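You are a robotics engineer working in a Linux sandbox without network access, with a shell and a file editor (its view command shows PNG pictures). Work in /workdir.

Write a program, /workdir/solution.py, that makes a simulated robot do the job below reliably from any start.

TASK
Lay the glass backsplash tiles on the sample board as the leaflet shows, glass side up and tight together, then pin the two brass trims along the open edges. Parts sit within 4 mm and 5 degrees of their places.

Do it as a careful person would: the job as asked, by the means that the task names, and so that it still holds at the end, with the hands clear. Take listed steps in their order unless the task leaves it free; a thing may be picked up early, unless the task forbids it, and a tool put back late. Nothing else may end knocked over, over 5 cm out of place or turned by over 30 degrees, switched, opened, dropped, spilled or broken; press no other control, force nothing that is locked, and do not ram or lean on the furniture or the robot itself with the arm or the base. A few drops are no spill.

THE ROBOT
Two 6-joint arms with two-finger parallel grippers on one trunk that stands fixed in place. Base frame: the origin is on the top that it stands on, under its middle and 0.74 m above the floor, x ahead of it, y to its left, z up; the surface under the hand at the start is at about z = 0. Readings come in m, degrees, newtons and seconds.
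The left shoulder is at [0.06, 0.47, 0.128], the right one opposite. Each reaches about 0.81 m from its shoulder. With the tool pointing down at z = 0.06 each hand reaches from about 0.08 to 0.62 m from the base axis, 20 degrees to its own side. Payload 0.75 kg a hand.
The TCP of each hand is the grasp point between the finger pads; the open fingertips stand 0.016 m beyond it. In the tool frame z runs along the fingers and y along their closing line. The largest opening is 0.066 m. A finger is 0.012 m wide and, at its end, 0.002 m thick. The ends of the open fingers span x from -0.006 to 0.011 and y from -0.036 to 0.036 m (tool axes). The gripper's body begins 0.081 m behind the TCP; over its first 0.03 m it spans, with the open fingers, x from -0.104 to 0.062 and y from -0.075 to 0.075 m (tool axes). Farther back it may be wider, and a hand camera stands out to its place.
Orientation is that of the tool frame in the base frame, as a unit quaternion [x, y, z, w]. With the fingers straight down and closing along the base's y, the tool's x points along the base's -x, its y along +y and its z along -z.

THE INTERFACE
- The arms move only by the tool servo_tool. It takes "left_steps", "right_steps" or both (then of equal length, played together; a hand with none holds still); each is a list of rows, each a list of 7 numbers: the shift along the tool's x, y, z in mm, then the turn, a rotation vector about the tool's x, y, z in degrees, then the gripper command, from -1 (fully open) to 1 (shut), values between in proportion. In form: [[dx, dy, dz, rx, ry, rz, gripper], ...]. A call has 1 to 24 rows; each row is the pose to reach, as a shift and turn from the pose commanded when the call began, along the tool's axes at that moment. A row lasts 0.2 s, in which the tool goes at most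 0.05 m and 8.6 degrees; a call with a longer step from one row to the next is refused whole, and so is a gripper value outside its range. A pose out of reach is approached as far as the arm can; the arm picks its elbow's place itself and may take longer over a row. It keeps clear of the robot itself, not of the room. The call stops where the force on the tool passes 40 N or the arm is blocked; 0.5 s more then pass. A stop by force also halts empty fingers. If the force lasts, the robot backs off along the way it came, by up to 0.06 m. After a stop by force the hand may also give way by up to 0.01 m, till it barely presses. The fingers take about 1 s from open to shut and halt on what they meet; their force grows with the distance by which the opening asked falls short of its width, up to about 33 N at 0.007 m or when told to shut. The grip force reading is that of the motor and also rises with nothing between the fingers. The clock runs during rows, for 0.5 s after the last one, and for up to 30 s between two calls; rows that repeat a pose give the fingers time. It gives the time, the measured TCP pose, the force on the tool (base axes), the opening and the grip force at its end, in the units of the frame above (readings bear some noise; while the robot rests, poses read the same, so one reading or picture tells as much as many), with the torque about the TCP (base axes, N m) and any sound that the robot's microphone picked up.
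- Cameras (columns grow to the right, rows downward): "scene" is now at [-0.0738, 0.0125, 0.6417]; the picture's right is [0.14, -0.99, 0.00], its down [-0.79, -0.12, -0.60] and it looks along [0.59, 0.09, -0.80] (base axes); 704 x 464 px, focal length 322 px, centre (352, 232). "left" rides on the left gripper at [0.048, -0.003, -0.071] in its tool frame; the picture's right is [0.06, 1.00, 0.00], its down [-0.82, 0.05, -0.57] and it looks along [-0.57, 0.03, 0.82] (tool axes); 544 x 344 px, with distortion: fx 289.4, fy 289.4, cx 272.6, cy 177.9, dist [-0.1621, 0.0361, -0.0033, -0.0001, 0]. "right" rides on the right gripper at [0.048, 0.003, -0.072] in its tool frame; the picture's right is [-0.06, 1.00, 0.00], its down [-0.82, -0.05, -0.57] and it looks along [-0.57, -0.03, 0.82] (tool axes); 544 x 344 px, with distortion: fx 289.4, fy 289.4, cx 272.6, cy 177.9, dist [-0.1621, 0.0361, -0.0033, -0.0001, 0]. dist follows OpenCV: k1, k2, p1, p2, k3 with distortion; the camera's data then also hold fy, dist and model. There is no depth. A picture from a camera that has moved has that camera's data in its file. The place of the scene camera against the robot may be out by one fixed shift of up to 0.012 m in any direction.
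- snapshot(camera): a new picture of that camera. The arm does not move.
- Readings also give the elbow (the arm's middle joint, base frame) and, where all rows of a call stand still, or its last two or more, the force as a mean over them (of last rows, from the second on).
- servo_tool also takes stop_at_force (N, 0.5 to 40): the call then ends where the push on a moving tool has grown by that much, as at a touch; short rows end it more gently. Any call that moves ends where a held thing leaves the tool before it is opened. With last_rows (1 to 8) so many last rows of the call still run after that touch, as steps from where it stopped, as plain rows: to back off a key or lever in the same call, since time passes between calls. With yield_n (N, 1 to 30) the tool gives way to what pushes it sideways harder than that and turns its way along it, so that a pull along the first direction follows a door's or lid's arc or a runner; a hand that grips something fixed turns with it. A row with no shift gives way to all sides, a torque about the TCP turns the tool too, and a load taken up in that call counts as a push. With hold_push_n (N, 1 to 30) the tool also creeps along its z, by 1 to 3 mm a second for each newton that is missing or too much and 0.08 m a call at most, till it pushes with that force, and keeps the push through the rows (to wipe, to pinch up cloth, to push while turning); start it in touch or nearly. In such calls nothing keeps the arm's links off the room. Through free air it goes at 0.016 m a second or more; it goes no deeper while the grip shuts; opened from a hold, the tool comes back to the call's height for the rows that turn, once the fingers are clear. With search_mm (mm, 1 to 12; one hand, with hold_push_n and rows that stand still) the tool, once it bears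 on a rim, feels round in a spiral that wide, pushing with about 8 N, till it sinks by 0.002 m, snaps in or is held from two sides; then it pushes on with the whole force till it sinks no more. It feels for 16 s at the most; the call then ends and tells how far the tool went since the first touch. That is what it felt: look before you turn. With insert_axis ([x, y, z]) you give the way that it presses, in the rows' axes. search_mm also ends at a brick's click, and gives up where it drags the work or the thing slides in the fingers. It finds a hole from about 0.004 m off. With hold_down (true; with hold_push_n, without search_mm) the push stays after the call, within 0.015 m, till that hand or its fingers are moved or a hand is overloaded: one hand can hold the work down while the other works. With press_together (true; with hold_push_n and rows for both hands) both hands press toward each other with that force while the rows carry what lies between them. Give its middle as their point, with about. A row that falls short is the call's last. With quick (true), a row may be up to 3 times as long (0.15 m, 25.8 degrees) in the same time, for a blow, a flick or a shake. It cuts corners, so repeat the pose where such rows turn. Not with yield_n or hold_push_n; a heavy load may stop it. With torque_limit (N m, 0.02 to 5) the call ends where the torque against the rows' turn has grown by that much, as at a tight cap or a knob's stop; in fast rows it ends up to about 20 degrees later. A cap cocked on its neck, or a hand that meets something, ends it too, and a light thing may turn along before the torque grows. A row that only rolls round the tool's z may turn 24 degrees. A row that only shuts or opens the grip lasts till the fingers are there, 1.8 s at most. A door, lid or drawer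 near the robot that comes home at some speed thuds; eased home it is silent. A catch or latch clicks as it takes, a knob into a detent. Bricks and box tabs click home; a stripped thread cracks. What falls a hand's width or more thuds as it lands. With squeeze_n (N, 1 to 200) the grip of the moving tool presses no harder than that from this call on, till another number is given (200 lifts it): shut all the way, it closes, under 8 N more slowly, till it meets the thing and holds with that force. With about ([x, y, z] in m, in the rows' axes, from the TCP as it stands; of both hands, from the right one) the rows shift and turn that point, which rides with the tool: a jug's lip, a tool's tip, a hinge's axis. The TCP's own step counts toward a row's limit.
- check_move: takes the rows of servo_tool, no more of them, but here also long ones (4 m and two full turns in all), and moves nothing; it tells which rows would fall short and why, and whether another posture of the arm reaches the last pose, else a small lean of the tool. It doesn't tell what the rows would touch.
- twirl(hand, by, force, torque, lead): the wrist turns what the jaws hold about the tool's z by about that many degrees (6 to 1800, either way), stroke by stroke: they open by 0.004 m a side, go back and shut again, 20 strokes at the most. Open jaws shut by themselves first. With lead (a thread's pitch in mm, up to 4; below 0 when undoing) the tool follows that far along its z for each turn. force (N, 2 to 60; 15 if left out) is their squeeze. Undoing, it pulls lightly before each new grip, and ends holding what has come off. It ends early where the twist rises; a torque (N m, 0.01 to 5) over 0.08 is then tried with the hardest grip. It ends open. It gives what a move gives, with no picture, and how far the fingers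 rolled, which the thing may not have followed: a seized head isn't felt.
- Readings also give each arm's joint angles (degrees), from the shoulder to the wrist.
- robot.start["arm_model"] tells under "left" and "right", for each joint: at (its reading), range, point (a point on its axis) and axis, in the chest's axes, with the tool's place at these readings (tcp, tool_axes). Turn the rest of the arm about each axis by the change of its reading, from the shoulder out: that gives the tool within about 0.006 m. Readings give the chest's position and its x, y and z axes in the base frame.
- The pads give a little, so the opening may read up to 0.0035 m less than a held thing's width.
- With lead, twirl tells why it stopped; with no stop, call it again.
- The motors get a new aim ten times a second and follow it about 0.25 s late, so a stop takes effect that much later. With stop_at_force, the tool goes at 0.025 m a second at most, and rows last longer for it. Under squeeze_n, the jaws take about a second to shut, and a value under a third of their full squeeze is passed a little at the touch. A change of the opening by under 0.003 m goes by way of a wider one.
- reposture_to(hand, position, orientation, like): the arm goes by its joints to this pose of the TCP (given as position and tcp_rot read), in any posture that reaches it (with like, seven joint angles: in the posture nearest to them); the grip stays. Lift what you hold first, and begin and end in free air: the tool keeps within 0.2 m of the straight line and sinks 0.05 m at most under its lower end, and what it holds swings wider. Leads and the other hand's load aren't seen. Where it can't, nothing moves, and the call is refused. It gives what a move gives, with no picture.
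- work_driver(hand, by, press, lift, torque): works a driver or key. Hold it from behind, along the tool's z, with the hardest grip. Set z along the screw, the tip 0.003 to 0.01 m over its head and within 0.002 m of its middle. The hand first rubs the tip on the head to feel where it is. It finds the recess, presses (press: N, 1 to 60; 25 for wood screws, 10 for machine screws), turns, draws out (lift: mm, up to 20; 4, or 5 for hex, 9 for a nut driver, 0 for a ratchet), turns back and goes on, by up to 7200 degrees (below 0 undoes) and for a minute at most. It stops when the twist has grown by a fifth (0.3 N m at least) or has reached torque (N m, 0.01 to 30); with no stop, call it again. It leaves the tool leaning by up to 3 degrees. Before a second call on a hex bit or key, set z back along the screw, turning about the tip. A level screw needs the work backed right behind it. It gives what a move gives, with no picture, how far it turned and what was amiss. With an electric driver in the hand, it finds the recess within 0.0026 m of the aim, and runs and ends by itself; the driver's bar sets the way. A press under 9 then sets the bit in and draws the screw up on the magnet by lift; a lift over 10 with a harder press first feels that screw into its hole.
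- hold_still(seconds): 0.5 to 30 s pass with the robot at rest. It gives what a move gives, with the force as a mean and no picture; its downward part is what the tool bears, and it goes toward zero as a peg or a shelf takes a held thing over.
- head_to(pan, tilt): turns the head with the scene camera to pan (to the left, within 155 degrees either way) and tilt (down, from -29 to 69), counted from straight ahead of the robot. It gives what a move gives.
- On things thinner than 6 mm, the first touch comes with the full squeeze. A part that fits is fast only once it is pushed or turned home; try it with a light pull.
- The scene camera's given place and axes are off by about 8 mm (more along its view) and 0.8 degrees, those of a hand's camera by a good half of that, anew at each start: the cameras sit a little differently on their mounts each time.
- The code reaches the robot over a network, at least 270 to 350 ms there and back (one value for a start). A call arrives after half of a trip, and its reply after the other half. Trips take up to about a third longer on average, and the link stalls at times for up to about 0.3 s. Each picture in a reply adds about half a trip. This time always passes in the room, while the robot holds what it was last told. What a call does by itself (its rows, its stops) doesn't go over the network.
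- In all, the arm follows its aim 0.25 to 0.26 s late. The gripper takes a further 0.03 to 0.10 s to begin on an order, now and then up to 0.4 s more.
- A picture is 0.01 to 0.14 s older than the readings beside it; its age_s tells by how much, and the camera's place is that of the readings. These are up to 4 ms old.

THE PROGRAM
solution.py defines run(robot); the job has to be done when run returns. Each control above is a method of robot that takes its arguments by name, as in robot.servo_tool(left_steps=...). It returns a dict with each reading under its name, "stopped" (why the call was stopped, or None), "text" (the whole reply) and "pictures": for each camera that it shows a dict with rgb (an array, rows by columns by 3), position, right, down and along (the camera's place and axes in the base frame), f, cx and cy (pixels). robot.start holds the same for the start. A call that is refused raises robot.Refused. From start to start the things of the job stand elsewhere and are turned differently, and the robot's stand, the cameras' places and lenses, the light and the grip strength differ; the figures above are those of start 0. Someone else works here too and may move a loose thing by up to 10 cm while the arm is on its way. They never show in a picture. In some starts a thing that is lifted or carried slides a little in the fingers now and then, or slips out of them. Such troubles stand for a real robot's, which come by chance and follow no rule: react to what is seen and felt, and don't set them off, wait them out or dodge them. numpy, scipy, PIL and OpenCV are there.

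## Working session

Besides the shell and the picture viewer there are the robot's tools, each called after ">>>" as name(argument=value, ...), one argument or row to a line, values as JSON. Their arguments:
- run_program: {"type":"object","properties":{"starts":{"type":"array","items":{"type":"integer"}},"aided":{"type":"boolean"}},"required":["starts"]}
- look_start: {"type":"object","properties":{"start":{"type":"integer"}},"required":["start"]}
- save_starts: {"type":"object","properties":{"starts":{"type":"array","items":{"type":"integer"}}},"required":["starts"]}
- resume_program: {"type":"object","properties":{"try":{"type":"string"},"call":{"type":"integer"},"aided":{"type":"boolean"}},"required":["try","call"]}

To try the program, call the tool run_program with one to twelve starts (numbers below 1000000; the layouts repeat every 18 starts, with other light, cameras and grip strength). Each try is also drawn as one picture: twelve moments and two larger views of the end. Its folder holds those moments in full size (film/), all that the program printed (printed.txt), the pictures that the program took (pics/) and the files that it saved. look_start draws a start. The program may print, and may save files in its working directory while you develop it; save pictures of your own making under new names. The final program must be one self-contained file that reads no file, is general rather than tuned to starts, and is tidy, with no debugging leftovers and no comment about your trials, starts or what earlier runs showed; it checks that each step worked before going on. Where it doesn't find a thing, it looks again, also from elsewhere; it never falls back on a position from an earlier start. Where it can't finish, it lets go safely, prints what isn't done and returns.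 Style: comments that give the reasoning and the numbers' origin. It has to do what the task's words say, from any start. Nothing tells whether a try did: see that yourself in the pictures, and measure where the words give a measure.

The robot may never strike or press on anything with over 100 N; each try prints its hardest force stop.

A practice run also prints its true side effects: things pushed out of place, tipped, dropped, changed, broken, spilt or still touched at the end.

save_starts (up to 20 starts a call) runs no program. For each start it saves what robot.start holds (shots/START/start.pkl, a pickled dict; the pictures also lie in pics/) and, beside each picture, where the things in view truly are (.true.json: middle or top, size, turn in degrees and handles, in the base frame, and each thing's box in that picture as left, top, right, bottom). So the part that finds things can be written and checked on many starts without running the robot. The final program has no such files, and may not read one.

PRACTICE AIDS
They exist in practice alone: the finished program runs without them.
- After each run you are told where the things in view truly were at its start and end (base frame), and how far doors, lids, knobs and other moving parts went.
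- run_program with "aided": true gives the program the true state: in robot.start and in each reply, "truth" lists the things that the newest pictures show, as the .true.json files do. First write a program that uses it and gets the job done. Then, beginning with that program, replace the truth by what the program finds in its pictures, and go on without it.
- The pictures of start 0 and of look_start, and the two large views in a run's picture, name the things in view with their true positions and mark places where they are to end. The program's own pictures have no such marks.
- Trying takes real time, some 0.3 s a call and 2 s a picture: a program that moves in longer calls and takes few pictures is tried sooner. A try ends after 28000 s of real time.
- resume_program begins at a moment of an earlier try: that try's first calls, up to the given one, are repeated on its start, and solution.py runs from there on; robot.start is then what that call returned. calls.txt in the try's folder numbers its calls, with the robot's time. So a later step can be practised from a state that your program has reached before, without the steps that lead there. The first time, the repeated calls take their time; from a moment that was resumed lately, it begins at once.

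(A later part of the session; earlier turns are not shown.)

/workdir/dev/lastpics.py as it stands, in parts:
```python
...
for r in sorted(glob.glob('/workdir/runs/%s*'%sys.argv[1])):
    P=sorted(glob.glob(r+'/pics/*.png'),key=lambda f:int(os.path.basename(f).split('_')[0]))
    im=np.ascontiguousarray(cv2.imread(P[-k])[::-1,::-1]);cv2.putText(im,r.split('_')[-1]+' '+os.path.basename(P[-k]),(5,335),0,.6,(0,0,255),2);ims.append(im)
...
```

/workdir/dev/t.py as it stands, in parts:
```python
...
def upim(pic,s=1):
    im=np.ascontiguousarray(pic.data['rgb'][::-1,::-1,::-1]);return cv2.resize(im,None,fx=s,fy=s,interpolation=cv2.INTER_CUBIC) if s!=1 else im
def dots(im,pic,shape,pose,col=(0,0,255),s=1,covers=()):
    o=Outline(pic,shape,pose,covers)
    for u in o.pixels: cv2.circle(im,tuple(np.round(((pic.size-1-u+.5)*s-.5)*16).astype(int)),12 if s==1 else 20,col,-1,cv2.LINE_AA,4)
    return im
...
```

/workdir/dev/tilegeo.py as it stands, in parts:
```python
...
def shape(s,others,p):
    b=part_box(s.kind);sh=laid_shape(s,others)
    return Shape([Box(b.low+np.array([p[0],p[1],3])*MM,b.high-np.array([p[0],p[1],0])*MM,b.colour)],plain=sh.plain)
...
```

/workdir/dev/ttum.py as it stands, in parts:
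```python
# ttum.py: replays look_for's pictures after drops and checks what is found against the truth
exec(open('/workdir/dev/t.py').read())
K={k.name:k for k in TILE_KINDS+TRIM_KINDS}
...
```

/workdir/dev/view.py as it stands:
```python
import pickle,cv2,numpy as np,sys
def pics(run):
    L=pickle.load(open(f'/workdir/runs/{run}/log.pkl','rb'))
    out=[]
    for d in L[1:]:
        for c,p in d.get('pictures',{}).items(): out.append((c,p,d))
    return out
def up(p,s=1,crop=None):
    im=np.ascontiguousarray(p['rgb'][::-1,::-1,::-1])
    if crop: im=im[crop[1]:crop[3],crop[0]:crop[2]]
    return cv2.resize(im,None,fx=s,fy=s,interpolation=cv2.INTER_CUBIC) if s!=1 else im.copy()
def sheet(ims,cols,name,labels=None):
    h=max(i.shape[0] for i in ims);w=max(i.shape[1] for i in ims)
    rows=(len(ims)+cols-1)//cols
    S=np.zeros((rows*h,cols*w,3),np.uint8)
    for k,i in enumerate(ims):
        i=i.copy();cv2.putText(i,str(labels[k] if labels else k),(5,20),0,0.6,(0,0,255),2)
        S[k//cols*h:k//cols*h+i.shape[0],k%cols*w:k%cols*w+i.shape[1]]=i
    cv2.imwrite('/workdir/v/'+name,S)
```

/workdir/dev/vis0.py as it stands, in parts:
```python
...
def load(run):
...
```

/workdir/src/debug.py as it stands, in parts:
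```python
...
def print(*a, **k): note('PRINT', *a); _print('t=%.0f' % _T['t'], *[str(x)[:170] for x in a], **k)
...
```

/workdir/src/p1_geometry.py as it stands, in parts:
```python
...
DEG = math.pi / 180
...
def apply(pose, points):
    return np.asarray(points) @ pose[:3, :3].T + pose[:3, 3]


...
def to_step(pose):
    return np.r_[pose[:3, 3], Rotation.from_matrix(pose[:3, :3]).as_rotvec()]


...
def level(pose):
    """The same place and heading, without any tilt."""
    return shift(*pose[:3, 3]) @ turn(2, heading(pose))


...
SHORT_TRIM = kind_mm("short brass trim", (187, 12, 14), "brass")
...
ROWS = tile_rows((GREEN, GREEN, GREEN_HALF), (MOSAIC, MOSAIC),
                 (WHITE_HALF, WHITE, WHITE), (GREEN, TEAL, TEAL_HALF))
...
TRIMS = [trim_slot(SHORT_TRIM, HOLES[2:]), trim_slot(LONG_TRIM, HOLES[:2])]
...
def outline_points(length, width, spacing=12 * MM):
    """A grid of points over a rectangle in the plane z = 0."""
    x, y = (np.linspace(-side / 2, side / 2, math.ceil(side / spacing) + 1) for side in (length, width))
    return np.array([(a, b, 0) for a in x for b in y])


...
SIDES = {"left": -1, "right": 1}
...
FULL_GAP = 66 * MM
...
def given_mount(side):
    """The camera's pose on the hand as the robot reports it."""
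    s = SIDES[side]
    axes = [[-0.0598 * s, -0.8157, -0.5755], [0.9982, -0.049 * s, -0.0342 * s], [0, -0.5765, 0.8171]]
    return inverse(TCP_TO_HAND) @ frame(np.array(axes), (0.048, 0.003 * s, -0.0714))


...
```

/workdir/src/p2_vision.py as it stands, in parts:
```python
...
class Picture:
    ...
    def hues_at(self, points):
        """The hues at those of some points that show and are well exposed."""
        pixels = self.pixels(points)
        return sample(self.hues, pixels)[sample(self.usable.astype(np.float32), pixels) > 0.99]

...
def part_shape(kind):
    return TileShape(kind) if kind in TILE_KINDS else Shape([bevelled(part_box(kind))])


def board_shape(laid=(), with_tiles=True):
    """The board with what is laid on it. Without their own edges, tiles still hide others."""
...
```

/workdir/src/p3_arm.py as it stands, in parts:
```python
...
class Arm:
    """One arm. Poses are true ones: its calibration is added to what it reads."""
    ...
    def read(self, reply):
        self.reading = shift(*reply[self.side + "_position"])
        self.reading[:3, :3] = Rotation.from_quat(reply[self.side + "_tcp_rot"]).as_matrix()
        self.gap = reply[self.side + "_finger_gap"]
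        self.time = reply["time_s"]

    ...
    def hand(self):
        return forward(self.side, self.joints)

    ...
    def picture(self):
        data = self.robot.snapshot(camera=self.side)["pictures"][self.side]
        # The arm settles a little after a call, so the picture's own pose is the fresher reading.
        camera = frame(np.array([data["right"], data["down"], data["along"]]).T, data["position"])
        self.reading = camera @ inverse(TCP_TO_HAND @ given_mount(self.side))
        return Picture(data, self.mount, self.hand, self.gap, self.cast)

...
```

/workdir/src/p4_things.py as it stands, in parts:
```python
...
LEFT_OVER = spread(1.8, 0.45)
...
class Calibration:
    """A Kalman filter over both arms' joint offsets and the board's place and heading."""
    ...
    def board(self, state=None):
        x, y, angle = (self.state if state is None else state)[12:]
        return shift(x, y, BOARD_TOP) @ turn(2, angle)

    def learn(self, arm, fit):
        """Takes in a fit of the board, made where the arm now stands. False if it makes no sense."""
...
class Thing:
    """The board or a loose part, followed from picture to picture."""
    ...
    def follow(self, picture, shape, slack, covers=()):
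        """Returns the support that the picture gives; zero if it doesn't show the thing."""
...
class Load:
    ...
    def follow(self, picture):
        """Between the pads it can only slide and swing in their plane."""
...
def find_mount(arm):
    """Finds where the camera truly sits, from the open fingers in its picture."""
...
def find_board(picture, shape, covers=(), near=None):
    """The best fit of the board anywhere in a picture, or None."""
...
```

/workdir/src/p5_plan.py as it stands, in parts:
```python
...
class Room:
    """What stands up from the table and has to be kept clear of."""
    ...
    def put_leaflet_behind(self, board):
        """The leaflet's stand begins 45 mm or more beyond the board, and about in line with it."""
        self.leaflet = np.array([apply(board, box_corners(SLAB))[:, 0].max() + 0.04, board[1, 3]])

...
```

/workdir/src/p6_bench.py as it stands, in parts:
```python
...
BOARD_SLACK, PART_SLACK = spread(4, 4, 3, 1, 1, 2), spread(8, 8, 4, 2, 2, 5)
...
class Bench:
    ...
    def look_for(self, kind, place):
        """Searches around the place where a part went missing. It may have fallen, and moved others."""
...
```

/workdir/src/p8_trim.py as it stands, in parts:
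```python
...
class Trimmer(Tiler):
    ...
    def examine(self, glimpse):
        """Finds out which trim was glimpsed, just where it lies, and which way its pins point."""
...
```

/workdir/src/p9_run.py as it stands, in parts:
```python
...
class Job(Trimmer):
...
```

View /workdir/v/a.png

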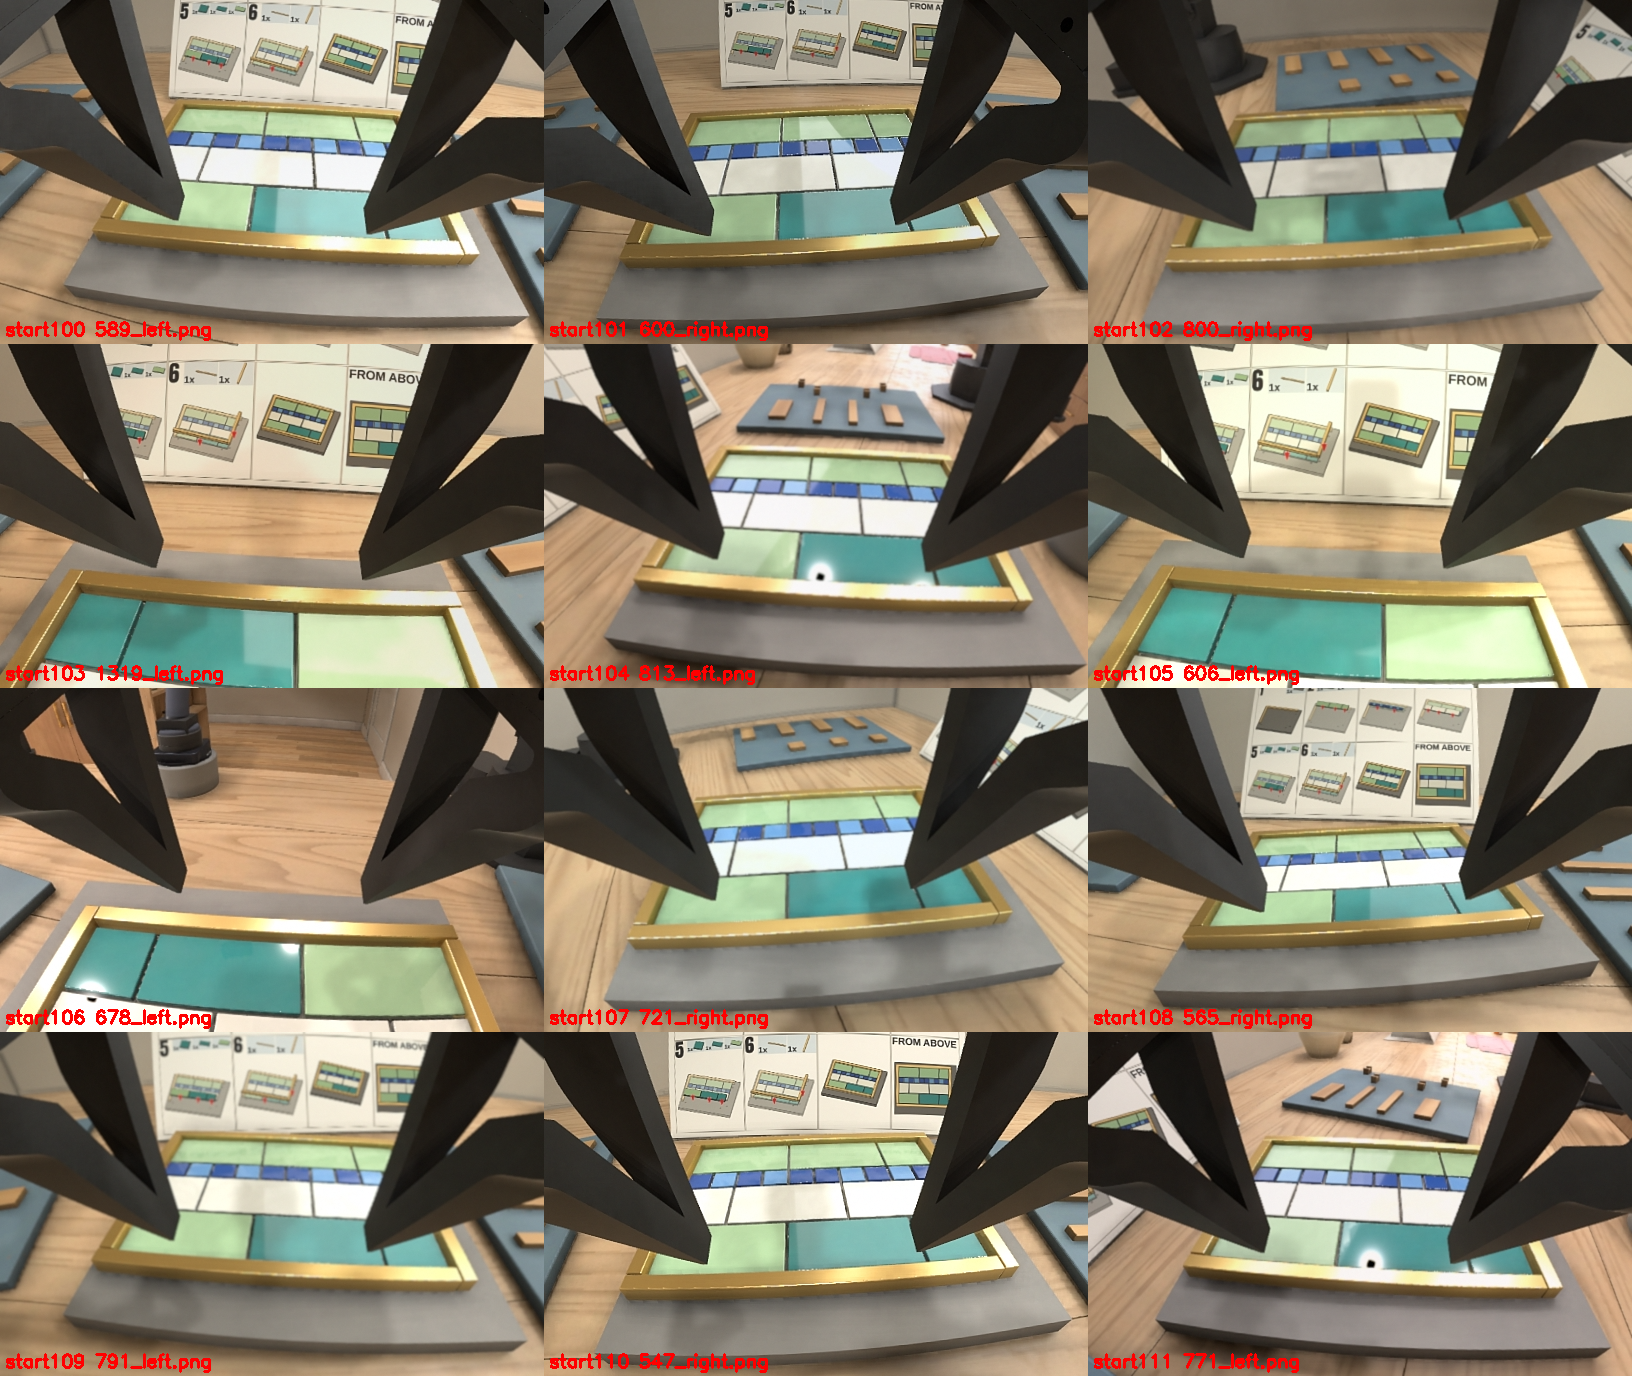

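```bash
cd /workdir; cat src/debug.py; cat dev/x_near2.py; grep -n "fell short\|out of reach" runs/025_start12/notes.txt runs/031_start*/notes.txt | cut -c1-420 | head -20
```

```text
# ---- development hooks (not in the final program) ----
import pickle as _pk, time as _tm, traceback as _tb, os as _os, glob as _gl
LOG = dict(pics=[], fits=[], calls=[], notes=[], saves=[])
_U = np.array([1e3] * 3 + [1 / DEG] * 3)
np.set_printoptions(precision=1, suppress=True, linewidth=200)
_T = dict(t=0.0, n=0)
_FN = _tb.extract_stack()[-1].filename
def _where():
    return '>'.join(f.name for f in _tb.extract_stack()[:-2] if f.name[0] not in '_<' and f.name not in ('run', 'work', 'insist', 'call') and f.filename == _FN)
MAX_CALLS, MAX_CPU = 1500, 1000
class _Spy:
    def __init__(s, r): s._r = r; s.start = r.start; s.Refused = r.Refused
    def __getattr__(s, name):
        f = getattr(s._r, name)
        def call(**k):
            _T['own'] = _T.get('own', 0) + 1
            if _T['own'] > MAX_CALLS or _tm.process_time() > MAX_CPU: raise RuntimeError('watchdog')
            r = f(**k); _T['n'] += 1
            _T['t'] = r.get('time_s', _T['t'])
            if r.get('truth'): _T['truth'] = r['truth']
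            LOG['calls'].append(dict(n=_T['n'], name=name, args=k, where=_where(), reply={a: b for a, b in r.items() if a not in ('pictures', 'truth')}))
            if r.get('stopped'): note('[stopped: %s]' % r['stopped'][:160])
            return r
        return call
_pic0 = Arm.picture
def _pic(self):
    p = _pic0(self); p.index = len(LOG['pics'])
    d = dict(p.data); d['rgb'] = cv2.imencode('.png', d['rgb'])[1]
    j = _T.get('job')
    LOG['pics'].append(dict(data=d, mount=self.mount, hand=p.hand, gap=p.gap, side=self.side, n=_T['n'], t=_T['t'], where=_where(), offsets=self.offsets.copy(), cast=self.cast, truth=_T.get('truth'),
        laid=len(j.laid) if j else 0, board=j and j.board and j.board.pose, hold=self.load and self.load.hold))
    return p
Arm.picture = _pic
_fit0 = fit_shape
def fit_shape(picture, shape, guess, covariance, covers=()):
    f = _fit0(picture, shape, guess, covariance, covers)
    try: px = Outline(picture, shape, f.pose, covers).pixels.astype(np.float16)
    except Exception: px = np.zeros((0, 2))
    LOG['fits'].append(dict(pic=getattr(picture, 'index', -1), where=_where(), guess=guess, prior=covariance, fit=tuple(f), px=px, camera=picture.camera,
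        boxes=[tuple(b) for b in shape.boxes], plain=[tuple(b) for b in shape.plain], edges=[tuple(e) for e in shape.fixed_edges], covers=[(tuple(b), p) for b, p in covers]))
    return f
def note(*a):
    LOG['notes'].append('%d t=%.0f p%d ' % (_T['n'], _T['t'], len(LOG['pics']) - 1) + ' '.join(str(x) for x in a))
_print = print
def print(*a, **k): note('PRINT', *a); _print('t=%.0f' % _T['t'], *[str(x)[:170] for x in a], **k)
def _wrap(cls, name, after):
    f = getattr(cls, name, None)
    if f is None: return
    def _w(self, *a, **k):
        r = f(self, *a, **k)
        try: x = after(self, r, *a, **k)
        except Exception as e: x = ('hook failed', e)
        if x is not None: note(name, *x)
        return r
    _w.__name__ = name; setattr(cls, name, _w)
def _stock(j): return [' | '.join('%s%s %s' % (p.kind.name[:11], '' if p.rank[0] else '?', np.round(p.pose[:3, 3] * 1e3).astype(int)) for p in j.loose)]
def _plain(j):
    return dict(arms=[dict(offsets=a.offsets, mount=a.mount, cast=a.cast, command=a.command, command_known=a.command_known, opening=a.opening,
                           load=a.load and dict(kind=a.load.kind.name, hold=a.load.hold, width=a.load.width)) for a in j.arms], leaflet=j.room.leaflet, wall=j.room.left_wall, parked=set(j.parked),
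                board=dict(j.board.__dict__), laid=[i for i, s in enumerate(sum(ROWS, []) + TRIMS) if any(s is o for o in j.laid)],
                loose=[{**p.__dict__, 'kind': p.kind.name, 'votes': dict(p.votes)} for p in j.loose], n=_T['n'], t=_T['t'])
def _save(j, tag):
    LOG['saves'].append({**_plain(j), 'tag': tag}); return ['SAVE', tag]
def _restore(j, s):
    K = {k.name: k for k in TILE_KINDS + TRIM_KINDS}
    for a, d in zip(j.arms, s['arms']):
        a.__dict__.update(d)
        if d['load']:
            a.load = Load.__new__(Load); a.load.__dict__.update(d['load']); a.load.kind = K[d['load']['kind']]
            a.load.part = Part(a.load.kind, a.hand @ a.load.hold, LEFT_OVER); a.load.taken_at = a.hand; a.load.part.votes = {a.load.kind.colour: 1.0}
    j.room.leaflet, j.parked = s['leaflet'], set(s['parked']); j.room.left_wall = s.get('wall', 0.63); j.board = Thing(None, None); j.board.__dict__.update(s['board'])
    j.laid = [(sum(ROWS, []) + TRIMS)[i] for i in s['laid']]
    for d in s['loose']:
        p = Part(K[d['kind']], d['pose'], d['covariance']); p.__dict__.update({**d, 'kind': p.kind}); j.loose.append(p)
    _T['n'], _T['t'] = s['n'], s['t']
_wrap(Job, 'calibrate', lambda j, r: [np.r_[j.arms[0].offsets, j.arms[1].offsets] / DEG, to_step(j.board.pose) * _U])
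_wrap(Job, 'survey', lambda j, r: ['wall %.3f' % j.room.left_wall] + _stock(j))
def _astray(j, kind, place):
    A = [p for p in j.loose if p.astray and p.kind == kind]; T = [t for q in LOG['pics'][-4:] for t in q['truth'] or [] if t['name'] == kind.name]
    out = [kind.name, np.round(place * 1e3), '->']
    for p in A:
        t = min(T, key=lambda t: math.dist(t['centre'], p.pose[:3, 3]), default=None)
        out += [np.round(p.pose[:3, 3] * 1e3), 'tilt %.0f' % (math.acos(np.clip(p.pose[2, 2], -1, 1)) / DEG), '' if p.rank[0] else '?', t and 'TRUE %s tilt %s' % (np.round(np.array(t['centre']) * 1e3), t['tilt'])]
    return out
_wrap(Job, 'look_for', lambda j, r, *a: _astray(j, *a))
_wrap(Job, 'locate_board', lambda j, r: [to_step(j.board.pose) * _U])
_wrap(Job, 'follow_board', lambda j, r, *a: None if r else ['FAILED'])
_wrap(Load, 'follow', lambda l, r, *a: None if r else ['in hand FAILED'])
_wrap(Job, 'pick', lambda j, r, a, p, g: [r, a.side, p.kind.name, np.round(p.pose[:3, 3] * 1e3), 'lean %.0f gap %.1f' % (math.atan2(g[0, 2], -g[2, 2]) / DEG, a.gap * 1e3)])
_wrap(Job, 'lower', lambda j, r, a, p: [to_step(inverse(p) @ inverse(j.board.pose) @ a.hand @ a.load.hold) * _U])
_wrap(Job, 'set_down', lambda j, r, a, p: [to_step(p) * _U])
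_wrap(Job, 'push', lambda j, r, s, d, g: [s.kind.name, d, g * 1e3])
_wrap(Job, 'slide_in', lambda j, r, s: [s.kind.name] if r else None)
_wrap(Job, 'inspect', lambda j, r, s, *a: [s.kind.name, None if r is None else r * _U])
_wrap(Job, 'examine', lambda j, r, g: [g.kind.name[:5], np.round(g.pose[:3, 3] * 1e3), '->', *['%s %s up %.0f' % (p.kind.name[:5], to_step(level(p.pose)) * _U, p.pose[2, 2]) for p in j.loose if p.kind in TRIM_KINDS and p.examined]])
_se0 = Job.seat_errors
def _se(j, s):
    for e in _se0(j, s):
        note('seat_error', s.kind.name[:5], '%.1f' % (e * 1e3), _truth(j, s)); yield e
Job.seat_errors = _se
_wrap(Job, 'drag', lambda j, r, a, p, h, o: [a.side, p.kind.name, np.round(p.pose[:3, 3] * 1e3), 'by', np.round(o * 1e3)])
_wrap(Job, 'find_tumbled', lambda j, r, k, *a: [k.name, r and (np.round(r.pose[:3, 3] * 1e3), 'tilt %.0f' % (math.acos(np.clip(r.pose[2, 2], -1, 1)) / DEG))])
_wrap(Job, 'press', lambda j, r, s: [])
_wrap(Job, 'turn_over', lambda j, r, s: _save(j, 'turned'))
_signs0 = pin_signs
def pin_signs(*a):
    r = _signs0(*a); note('pin signs', r); return r
_plan0 = plan_handover
def plan_handover(*a):
    h = _plan0(*a)
    if h.giver: note('handover %.1f' % h.cost, h.giver.side, np.arcsin([h.first[0, 2], h.second[0, 2]]) / DEG, h.meeting[:3, 3] * 1e3, h.giver.solve(h.meeting @ h.first) / DEG, h.taker.solve(h.meeting @ h.second) / DEG)
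    return h
_wrap(Job, 'insist', lambda j, r, step, *a: _save(j, step.__name__ + ' ' + (getattr(a[0], 'kind', a[0]).name if a else '')))
_init0 = Job.__init__
def _init(self, robot):
    _init0(self, robot); _T['job'] = self
    if robot.start.get('time_s', 0) > 5:
        # resumed: take the state that an earlier try saved at this very moment
        for f in sorted(_gl.glob('/workdir/runs/*/saves.pkl'), reverse=True):
            for s in _pk.load(open(f, 'rb'))[::-1]:
                if abs(s['t'] - robot.start['time_s']) < 0.04 * s['t'] + 5 and np.allclose(s['at'], robot.start['left_position'] + robot.start['right_position'], atol=0.0025):
                    _restore(self, s); self.calibrate = self.survey = lambda: None; _print('restored', f, s['tag']); return
        raise RuntimeError('no saved state at %s' % robot.start['time_s'])
Job.__init__ = _init
_save0 = _save
def _save(j, tag):
    r = _save0(j, tag); c = [c['reply'] for c in LOG['calls'] if 'left_position' in c['reply']]
    if c: LOG['saves'][-1]['at'] = list(c[-1]['left_position']) + list(c[-1]['right_position'])
    else: LOG['saves'].pop()
    return r
_run = run
def run(robot):
    try: _run(_Spy(robot))
    except Exception: _print(_tb.format_exc()[-1200:])
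    finally:
        _print('calls', _T['n'], 'pics', len(LOG['pics']), 'sim s', _T['t'], 'cpu', round(_tm.process_time()))
        _pk.dump(LOG, open('log.pkl', 'wb')); _pk.dump(LOG['saves'], open('saves.pkl', 'wb')); open('notes.txt', 'w').write('\n'.join(LOG['notes']) + '\n')
_play0 = Arm.play
def _play(self, rows, **o):
    before = self.joints - self.offsets; r = _play0(self, rows, **o)
    q = [backward(self.side, p @ TCP_TO_HAND) for p, _ in rows]
    LOG.setdefault('plays', []).append(dict(n=_T['n'], side=self.side, where=_where(), before=before, rows=q, after=self.joints - self.offsets, stopped=r, load=bool(self.load), command=self.command, reading=self.reading))
    return r
_play.__name__ = '_play'; Arm.play = _play
def _truth(j, slot):
    T = {t['name']: t for t in _T.get('truth', [])}
    t, b = T.get(slot.kind.name), T.get('sample board')
    if not t or not b: return ''
    B = shift(*b['centre'][:2], BOARD_TOP) @ turn(2, b['yaw'] * DEG)
    r = inverse(B @ slot.place) @ shift(*t['centre']) @ turn(2, t['yaw'] * DEG)
    return 'TRUE %s z%.0f y%.0f t%s B%s' % (r[:2, 3] * 1e3, t['centre'][2] * 1e3 - 23, (heading(r) / DEG + 90) % 180 - 90, t['tilt'], [round(v * 1e3) for v in b['centre'][:2]])
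def _work(self):
    out = []; rng = np.random.default_rng(1)
    for arm in self.arms: self.park(arm)
    for k in range(3000):
        if len(out) >= 520: break
        arm = self.arms[len(out) % 8 == 7]; s = -SIDES[arm.side]; foot = len(out) % 5 < 3
        c = shoulder(arm.side)[:2] if foot else np.zeros(2)
        b = s * (rng.uniform(-75, 50) if foot else rng.uniform(-50, 65)) * DEG; u = np.array([math.cos(b), math.sin(b)])
        z = rng.choice([0.012, 0.024, 0.024, 0.024, 0.07, 0.13]); facing = rng.uniform(-180, 180) * DEG; lean = rng.uniform(-30, 30) * DEG; roll = rng.choice([0, 0, 1]) * rng.uniform(-20, 20) * DEG
        H = lambda r: hand_pose(*(c + r * u), z, facing, lean) @ turn(0, roll)
        r0 = 0.215 if foot else 0.2
        rs = r0 - np.arange(20) * (0.0045 if foot else 0.006)
        if arm.solve(H(r0 + 0.04)) is None or any(arm.solve(H(r), SAFE_LEEWAY / 2) is None for r in rs[:14:3]): continue
        j = arm.solve(H(r0 + 0.04)); poses = [forward(arm.side, (arm.joints + j) / 2), H(r0 + 0.04)] + [H(r) for r in rs]
        rows = [(to_step(inverse(arm.command) @ p @ inverse(TCP_TO_HAND)) / np.repeat([MM, DEG], 3)).round(2).tolist() + [-1.0 if len(out) % 3 else 0.5] for p in poses]
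        try: t = arm.robot.check_move(**{arm.side + '_steps': rows})['text']
        except arm.robot.Refused as e: t = 'refused %s' % e
        out.append(dict(side=arm.side, foot=foot, poses=poses, text=t, grip=rows[0][-1], b=b, rs=rs))
    _pk.dump(out, open('near.pkl', 'wb'))
Job.work = _work
runs/025_start12/notes.txt:37:201 t=499 p61 phase 2 trouble the right arm fell short of its goal
runs/031_start1/notes.txt:108:602 t=1372 p145 PRINT Trouble: the left arm fell short of its goal
runs/031_start13/notes.txt:99:546 t=1264 p130 PRINT Trouble: the left arm fell short of its goal
runs/031_start14/notes.txt:99:847 t=1374 p134 PRINT Trouble: the left arm fell short of its goal
runs/031_start3/notes.txt:127:768 t=1872 p185 PRINT Trouble: the left arm fell short of its goal
```

```bash
cd /workdir; python3 - <<'E'
import glob,os,json,numpy as np
r='runs/032_start109'
P=sorted(glob.glob(r+'/pics/*.json'),key=lambda f:int(os.path.basename(f).split('_')[0]))
print(json.load(open(P[-1])))
for f in P[-52:]:
    d=json.load(open(f));print(os.path.basename(f),np.round(d['position'],3),np.round(d['along'],2),np.round(d['down'],2))
E
```

```text
{'position': [0.1194, 0.1462, 0.1921], 'right': [0.0083, 0.9999, -0.0112], 'down': [0.6599, 0.0028, 0.7513], 'along': [0.7513, -0.0137, -0.6598], 'f': 289.4, 'cx': 272.6, 'cy': 177.9, 'fy': 289.4, 'dist': [-0.1621, 0.0361, -0.0033, -0.0001, 0], 'model': 'radial', 'age_s': 0.065}
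593_right.json [ 0.227 -0.236  0.148] [ 0.68 -0.09 -0.73] [ 0.73 -0.06  0.69]
596_right.json [ 0.238 -0.24   0.155] [ 0.56 -0.05 -0.83] [ 0.82 -0.09  0.56]
601_right.json [ 0.254 -0.271  0.155] [ 0.43  0.37 -0.82] [0.65 0.51 0.57]
608_right.json [ 0.282 -0.283  0.153] [ 0.05  0.59 -0.81] [0.1  0.8  0.59]
613_right.json [ 0.324 -0.27   0.152] [-0.37  0.46 -0.81] [-0.49  0.64  0.59]
619_right.json [ 0.316 -0.245  0.162] [-0.33  0.06 -0.94] [-0.93  0.1   0.34]
626_right.json [ 0.362 -0.35   0.24 ] [-0.49  0.33 -0.8 ] [-0.67  0.45  0.6 ]
628_right.json [ 0.285 -0.364  0.207] [ 0.05  0.78 -0.62] [0.07 0.62 0.78]
631_right.json [ 0.238 -0.27   0.14 ] [ 0.67  0.31 -0.68] [ 0.74 -0.41  0.54]
633_right.json [ 0.281 -0.231  0.164] [ 0.18 -0.25 -0.95] [ 0.6  -0.74  0.31]
640_right.json [ 0.237 -0.017  0.236] [ 0.4   0.64 -0.66] [0.38 0.54 0.75]
642_right.json [ 0.281 -0.238  0.257] [ 0.18  0.3  -0.94] [0.52 0.78 0.35]
644_right.json [ 0.285 -0.303  0.221] [ 0.03  0.59 -0.81] [0.07 0.8  0.59]
646_right.json [ 0.24  -0.237  0.162] [ 0.63 -0.03 -0.78] [ 0.78 -0.04  0.63]
648_right.json [ 0.236 -0.236  0.136] [ 0.64 -0.04 -0.77] [ 0.77 -0.06  0.64]
653_right.json [ 0.247 -0.006  0.154] [ 0.66 -0.09 -0.74] [ 0.74 -0.1   0.67]
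661_right.json [ 0.268 -0.01   0.114] [ 0.65 -0.09 -0.75] [ 0.75 -0.11  0.66]
671_right.json [ 0.304 -0.123  0.196] [ 0.08  0.77 -0.63] [0.11 0.62 0.78]
673_right.json [ 0.346 -0.015  0.169] [-0.47  0.07 -0.88] [-0.87  0.12  0.47]
678_right.json [ 0.306 -0.122  0.194] [ 0.08  0.77 -0.63] [0.11 0.62 0.78]
680_right.json [ 0.533 -0.231  0.205] [ 0.42  0.65 -0.64] [0.4  0.5  0.77]
682_right.json [ 0.528 -0.236  0.216] [ 0.43  0.65 -0.63] [0.39 0.5  0.77]
685_left.json [0.278 0.311 0.272] [ 0.26 -0.2  -0.94] [ 0.8  -0.5   0.33]
688_left.json [0.422 0.309 0.273] [ 0.29 -0.14 -0.95] [ 0.88 -0.34  0.32]
690_left.json [0.422 0.463 0.272] [ 0.33 -0.02 -0.94] [0.94 0.03 0.33]
692_left.json [0.278 0.476 0.277] [ 0.34  0.   -0.94] [0.93 0.09 0.34]
694_left.json [0.18  0.438 0.275] [ 0.33 -0.07 -0.94] [ 0.93 -0.14  0.34]
697_right.json [ 0.282 -0.31   0.273] [ 0.28  0.18 -0.94] [0.8  0.49 0.34]
699_right.json [ 0.422 -0.31   0.273] [ 0.31  0.13 -0.94] [0.88 0.33 0.34]
701_right.json [ 0.42  -0.463  0.271] [ 0.34  0.01 -0.94] [ 0.94 -0.04  0.34]
703_right.json [ 0.28  -0.477  0.276] [ 0.35 -0.02 -0.94] [ 0.93 -0.1   0.35]
705_right.json [ 0.177 -0.441  0.276] [ 0.35  0.06 -0.94] [0.93 0.14 0.35]
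707_right.json [ 0.223 -0.373  0.226] [ 0.01  0.35 -0.94] [0.06 0.94 0.35]
713_right.json [ 0.207 -0.354  0.163] [ 0.29 -0.02 -0.96] [ 0.96 -0.06  0.29]
715_right.json [ 0.201 -0.354  0.133] [ 0.27 -0.03 -0.96] [ 0.96 -0.06  0.28]
721_right.json [ 0.138 -0.392  0.245] [ 0.51  0.27 -0.82] [0.74 0.35 0.57]
723_right.json [ 0.203 -0.375  0.226] [ 0.01  0.35 -0.94] [0.06 0.94 0.35]
726_right.json [ 0.228 -0.344  0.242] [-0.03 -0.31 -0.95] [-0.05 -0.95  0.32]
733_right.json [ 0.22  -0.354  0.161] [ 0.34 -0.01 -0.94] [ 0.94 -0.06  0.34]
735_right.json [ 0.216 -0.353  0.116] [ 0.36 -0.02 -0.93] [ 0.93 -0.06  0.36]
741_right.json [ 0.256 -0.006  0.281] [ 0.04  0.2  -0.98] [-1.    0.06 -0.03]
743_left.json [0.285 0.171 0.22 ] [ 0.33 -0.94 -0.06] [0.88 0.28 0.38]
745_left.json [0.286 0.128 0.215] [ 0.32 -0.95 -0.04] [0.87 0.28 0.41]
753_left.json [0.205 0.089 0.17 ] [-0.02 -0.32 -0.95] [-0.01 -0.95  0.32]
757_left.json [0.138 0.089 0.224] [ 0.55 -0.01 -0.83] [0.83 0.   0.55]
759_left.json [0.203 0.131 0.164] [-0.03 -0.56 -0.83] [ 0.03 -0.83  0.56]
761_left.json [0.203 0.132 0.134] [-0.03 -0.57 -0.82] [ 0.02 -0.82  0.57]
767_left.json [0.228 0.197 0.164] [-0.03 -0.58 -0.81] [ 0.01 -0.81  0.58]
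774_left.json [0.23  0.18  0.116] [-0.02 -0.58 -0.81] [ 0.01 -0.81  0.58]
784_left.json [0.121 0.148 0.192] [ 0.75 -0.02 -0.66] [0.66 0.   0.75]
786_left.json [0.234 0.109 0.167] [-0.04  0.45 -0.89] [0.02 0.89 0.45]
791_left.json [0.119 0.146 0.192] [ 0.75 -0.01 -0.66] [0.66 0.   0.75]
```

```bash
cd /workdir; cat > dev/pics.py <<'E'
# pics.py RUN lo hi [cols] [scale]: sheet of a run's saved pictures numbered lo..hi
import glob,sys,cv2,numpy as np,os
r=glob.glob('/workdir/runs/*'+sys.argv[1])[-1];lo,hi=int(sys.argv[2]),int(sys.argv[3]);cols=int(sys.argv[4]) if len(sys.argv)>4 else 3;s=float(sys.argv[5]) if len(sys.argv)>5 else 1
n=lambda f:int(os.path.basename(f).split('_')[0]);ims=[]
for f in sorted(glob.glob(r+'/pics/*.png'),key=n):
    if lo<=n(f)<=hi and 'scene' not in f:
        im=cv2.resize(np.ascontiguousarray(cv2.imread(f)[::-1,::-1]),None,fx=s,fy=s,interpolation=cv2.INTER_AREA);cv2.putText(im,os.path.basename(f)[:-4],(5,im.shape[0]-8),0,.6,(0,0,255),2);ims.append(im)
while len(ims)%cols: ims.append(ims[0]*0)
cv2.imwrite('/workdir/v/a.png',np.vstack([np.hstack(ims[i:i+cols]) for i in range(0,len(ims),cols)]));print(len(ims))
E
python3 dev/pics.py 032_start109 560 650 4 0.75; sed -n 520,600p runs/032_start109/calls.txt | tr '\n' ';'
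```

```text
24
520 1003.2 s servo_tool;521 1003.5 s snapshot;522 1009.5 s servo_tool;523 1011.5 s servo_tool;524 1016.2 s servo_tool;525 1016.5 s snapshot;526 1021.7 s servo_tool;527 1022.0 s snapshot;528 1023.8 s servo_tool;529 1024.1 s snapshot;530 1026.1 s servo_tool;531 1027.3 s servo_tool;532 1029.9 s servo_tool;533 1031.3 s servo_tool;534 1033.5 s servo_tool;535 1033.8 s snapshot;536 1038.1 s servo_tool;537 1038.4 s snapshot;538 1043.7 s servo_tool;539 1044.0 s snapshot;540 1044.7 s check_move;541 1046.5 s servo_tool;542 1046.8 s snapshot;543 1049.5 s servo_tool;544 1050.0 s check_move;545 1052.2 s servo_tool;546 1055.2 s servo_tool;547 1055.5 s snapshot;548 1058.5 s servo_tool;549 1060.0 s servo_tool;550 1060.4 s check_move;551 1062.6 s servo_tool;552 1065.7 s servo_tool;553 1065.9 s snapshot;554 1068.8 s servo_tool;555 1069.2 s check_move;556 1071.5 s servo_tool;557 1074.5 s servo_tool;558 1074.8 s snapshot;559 1077.8 s servo_tool;560 1079.5 s servo_tool;561 1080.0 s check_move;562 1082.2 s servo_tool;563 1085.6 s servo_tool;564 1085.9 s snapshot;565 1088.7 s servo_tool;566 1090.9 s servo_tool;567 1096.5 s servo_tool;568 1100.3 s servo_tool;569 1103.3 s servo_tool;570 1106.0 s servo_tool;571 1106.3 s snapshot;572 1110.2 s servo_tool;573 1110.5 s snapshot;574 1114.8 s servo_tool;575 1115.1 s snapshot;576 1119.1 s servo_tool;577 1119.4 s snapshot;578 1122.2 s servo_tool;579 1124.4 s servo_tool;580 1129.0 s servo_tool;581 1131.6 s servo_tool;582 1137.3 s servo_tool;583 1138.7 s servo_tool;584 1138.9 s snapshot;585 1142.5 s servo_tool;586 1142.8 s snapshot;587 1145.9 s servo_tool;588 1146.2 s snapshot;589 1151.1 s servo_tool;590 1151.4 s snapshot;591 1153.2 s servo_tool;592 1153.5 s snapshot;593 1155.5 s servo_tool;594 1156.9 s servo_tool;595 1159.5 s servo_tool;596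 1162.7 s servo_tool;597 1163.0 s snapshot;598 1166.4 s servo_tool;599 1168.2 s servo_tool;600 1171.0 s servo_tool;
```

View /workdir/v/a.png

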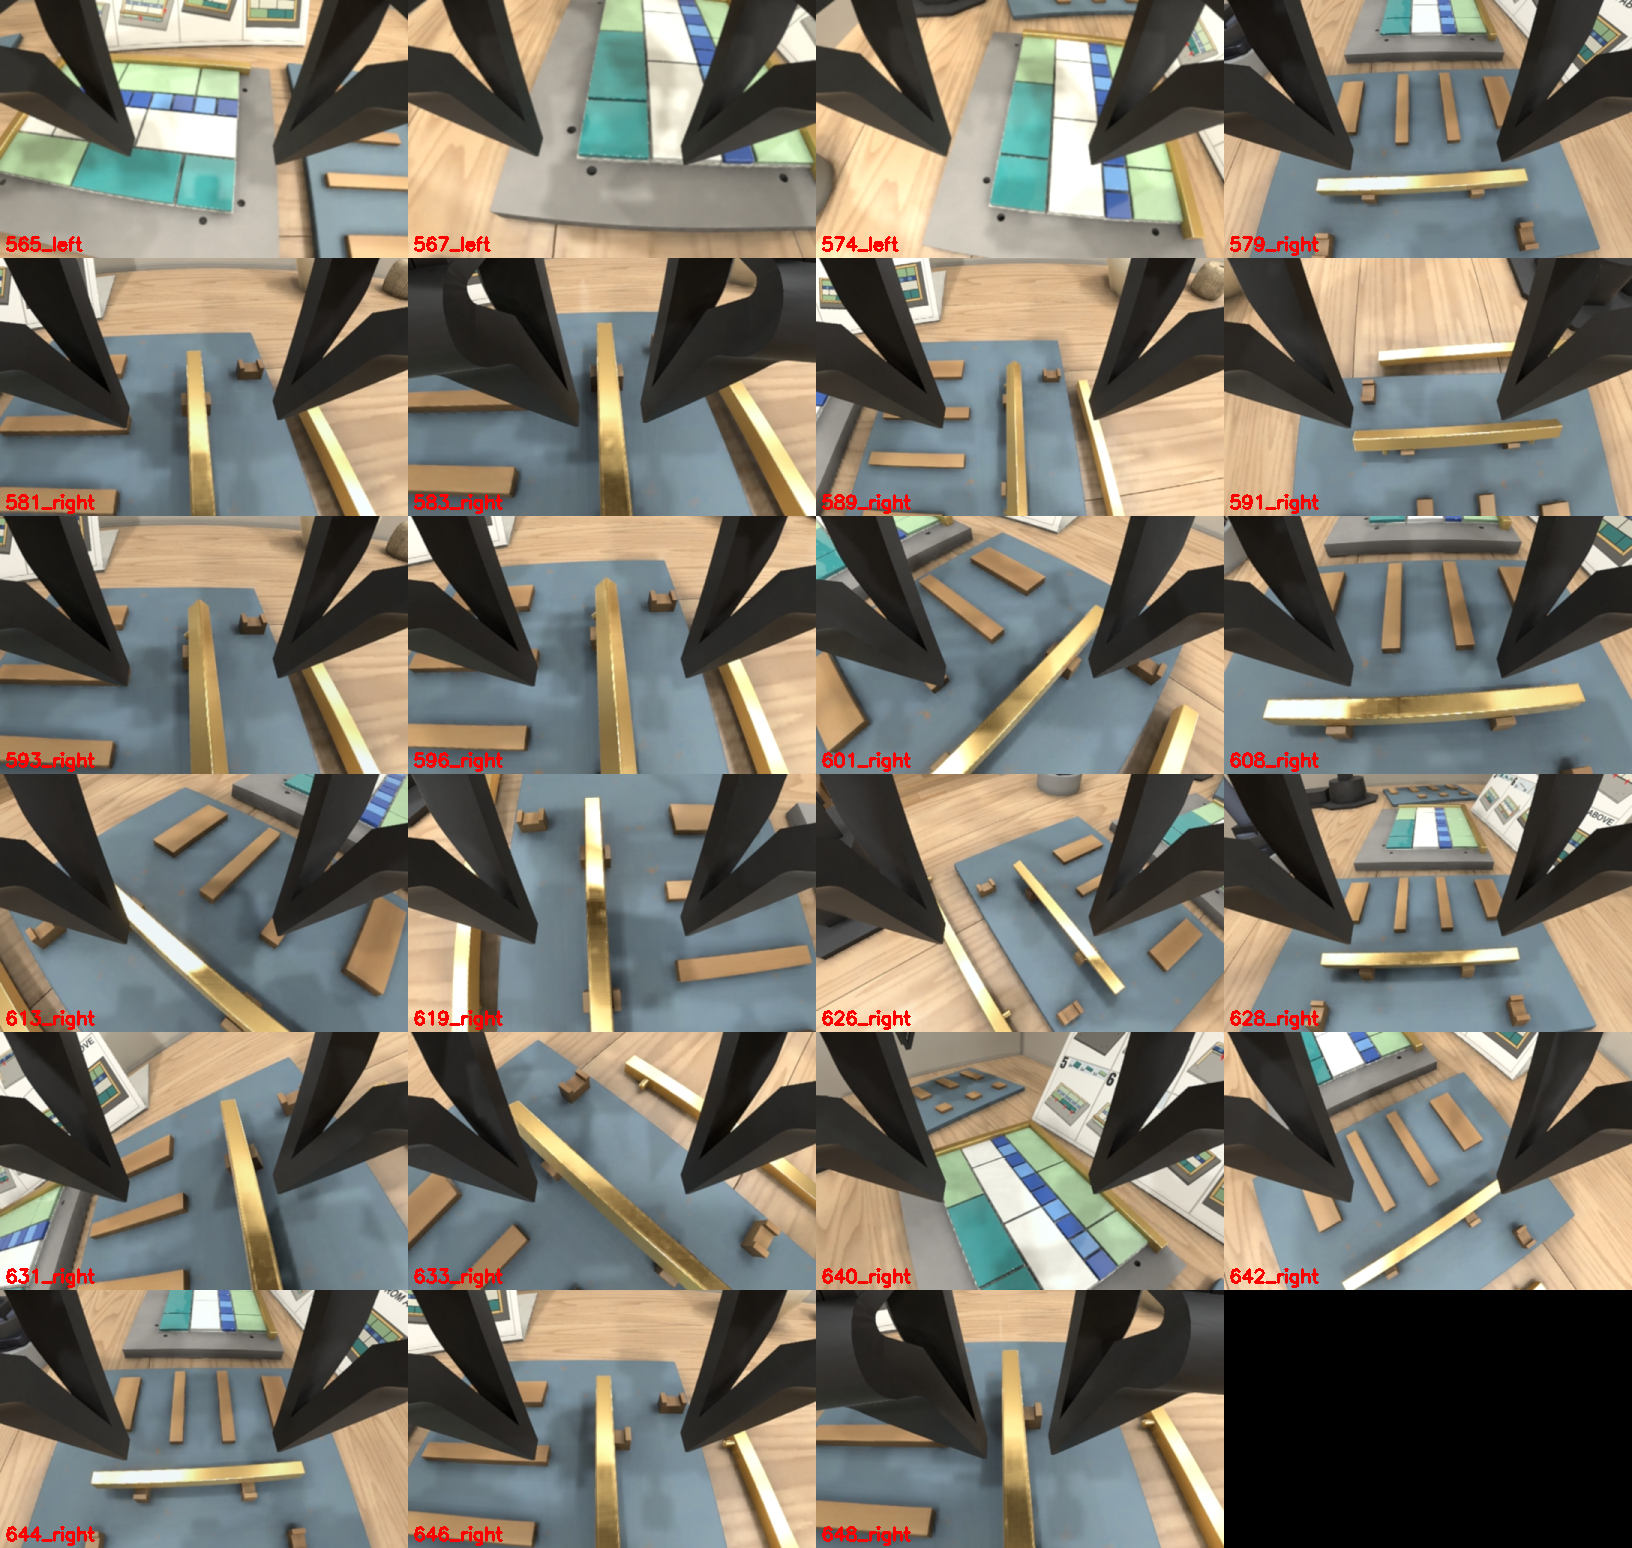

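```bash
cd /workdir; export OMP_NUM_THREADS=1; cat > dev/rep.py <<'E'
# rep.py: rebuilds a Job's calibration from a tidy run's saved pictures
exec(open('/workdir/dev/t.py').read())
class R:
    def __init__(s,run):
        s.dir=glob.glob('/workdir/runs/*'+run)[-1];n=lambda f:int(os.path.basename(f).split('_')[0])
        s.files={n(f):f for f in sorted(glob.glob(s.dir+'/pics/*.png'),key=n) if 'scene' not in f and n(f)>0};s.ids=sorted(s.files)
        s.arms={}
        for side in SIDES:
            a=Arm.__new__(Arm);a.side=side;a.offsets=np.zeros(6);a.mount=given_mount(side);a.cast=None;a.gap=FULL_GAP;a.load=None;a.robot=s;a.time=0;s.arms[side]=a
        cache=s.dir+'/cal.pkl' if os.access(s.dir,os.W_OK) else '/workdir/v/cal_%s.pkl'%run
        if os.path.exists(cache):
            d,s.board=pickle.load(open(cache,'rb'))
            for k in d: s.arms[k].__dict__.update(d[k])
            return
        for i in s.ids[:2]: s.i=i;print('mount',find_mount(s.arm(i)))
        cal=Calibration();near=None;greys={k:[] for k in SIDES}
        for i in s.ids[2:16]:
            a=s.arm(i);p=s.pic(i);f=find_board(p,board_shape(),near=near)
            if f and cal.learn(a,f):
                near=cal.board();greys[a.side].append(p.hues_at(apply(f.pose,outline_points(.24,.17))))
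                for each,o in zip(s.arms.values(),cal.state[:12].reshape(2,6)): each.offsets=o.copy()
        for k in SIDES: s.arms[k].cast=np.median(np.concatenate(greys[k]),0);print(k,len(greys[k]),s.arms[k].offsets/DEG)
        s.board=near;pickle.dump(({k:dict(offsets=a.offsets,mount=a.mount,cast=a.cast) for k,a in s.arms.items()},near),open(cache,'wb'))
    def arm(s,i): return s.arms['left' if 'left' in os.path.basename(s.files[i]) else 'right']
    def snapshot(s,camera):
        f=s.files[s.i];d=json.load(open(f[:-3]+'json'));d['rgb']=cv2.imread(f)[...,::-1].copy();return {'pictures':{camera:d}}
    def pic(s,i,gap=FULL_GAP):
        s.i=i;a=s.arm(i);a.gap=gap;return a.picture()
    def job(s,laid):
        j=Job.__new__(Job);j.room=Room();j.room.put_leaflet_behind(s.board);j.board=Thing(s.board,LEFT_OVER);j.laid=(sum(ROWS,[])+TRIMS)[:laid];j.loose=[];j.lost={};j.trays=[];j.arms=list(s.arms.values());j.parked=set()
        j.locate_board=lambda:None;return j
    def feed(s,j,ids):
        it=iter(ids);j.views=lambda *a,**k:[(None,None)]*len(ids);j.look=lambda *a:s.pic(next(it))
def desc(p): return '%s %s roll/pitch %s rank %s ex %s'%(p.kind.name,to_step(level(p.pose))*U,np.round([math.atan2(p.pose[2,1],p.pose[2,2])/DEG,math.asin(p.pose[2,0])/DEG]),np.round(p.rank,2),p.examined)
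E
cat > /tmp/a.py <<'E'
exec(open('/workdir/dev/rep.py').read())
r=R('032_start109');j=r.job(11);r.feed(j,[589]);j.look_for(SHORT_TRIM,np.array([.283,-.242,.06]))
for p in j.loose: print(desc(p),p.astray)
g=[p for p in j.loose if p.astray][0];r.feed(j,[591]*4);j.examine(g)
for p in j.loose: print(desc(p),p.astray)
p=j.loose[-1];ims=[]
pic=r.pic(591);ims.append(dots(upim(pic),pic,part_shape(p.kind),p.pose))
for i in (593,596,601,608,613):
    pic=r.pic(i);print(i,p.follow(pic,part_shape(p.kind),PART_SLACK),desc(p),pic.hand[:3,3]*1e3);ims.append(dots(upim(pic),pic,part_shape(p.kind),p.pose))
cv2.imwrite('/workdir/v/a.png',np.vstack([np.hstack(ims[:3]),np.hstack(ims[3:])]))
E
timeout 300 python3 /tmp/a.py
```

```text
mount True
mount True
left 8 [-0.75  0.3  -0.56  1.93 -0.17 -1.4 ]
right 6 [ 0.77  0.48 -0.82 -1.41  0.16  0.83]
short brass trim [ 312.92 -240.68   10.24    0.      0.    178.39] roll/pitch [-1.  9.] rank [0.   0.85] ex False True
short brass trim [ 281.12 -239.43   31.27    0.      0.    178.25] roll/pitch [ 2. -2.] rank [1. 2.] ex True True
593 0.8032542931115485 short brass trim [ 281.14 -240.47   25.83    0.      0.    177.92] roll/pitch [ 2. -2.] rank [1. 2.] ex True [ 285.16 -240.91   69.1 ]
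596 0.8010460102209326 short brass trim [ 281.01 -240.32   23.72    0.      0.    177.86] roll/pitch [ 2. -2.] rank [1. 2.] ex True [ 282.5  -241.71   67.5 ]
601 1.0 short brass trim [ 297.98 -237.84   18.35    0.      0.    176.93] roll/pitch [-4. -3.] rank [1. 2.] ex True [ 289.42 -240.1    67.83]
608 0.9691783026828773 short brass trim [ 299.63 -234.9    18.01    0.      0.    177.02] roll/pitch [-12.  -2.] rank [1. 2.] ex True [ 288.99 -235.6    67.66]
613 0.9901418738484683 short brass trim [ 298.86 -237.35   21.52    0.      0.    177.04] roll/pitch [-12.  -2.] rank [1. 2.] ex True [ 298.53 -231.93   66.82]
```

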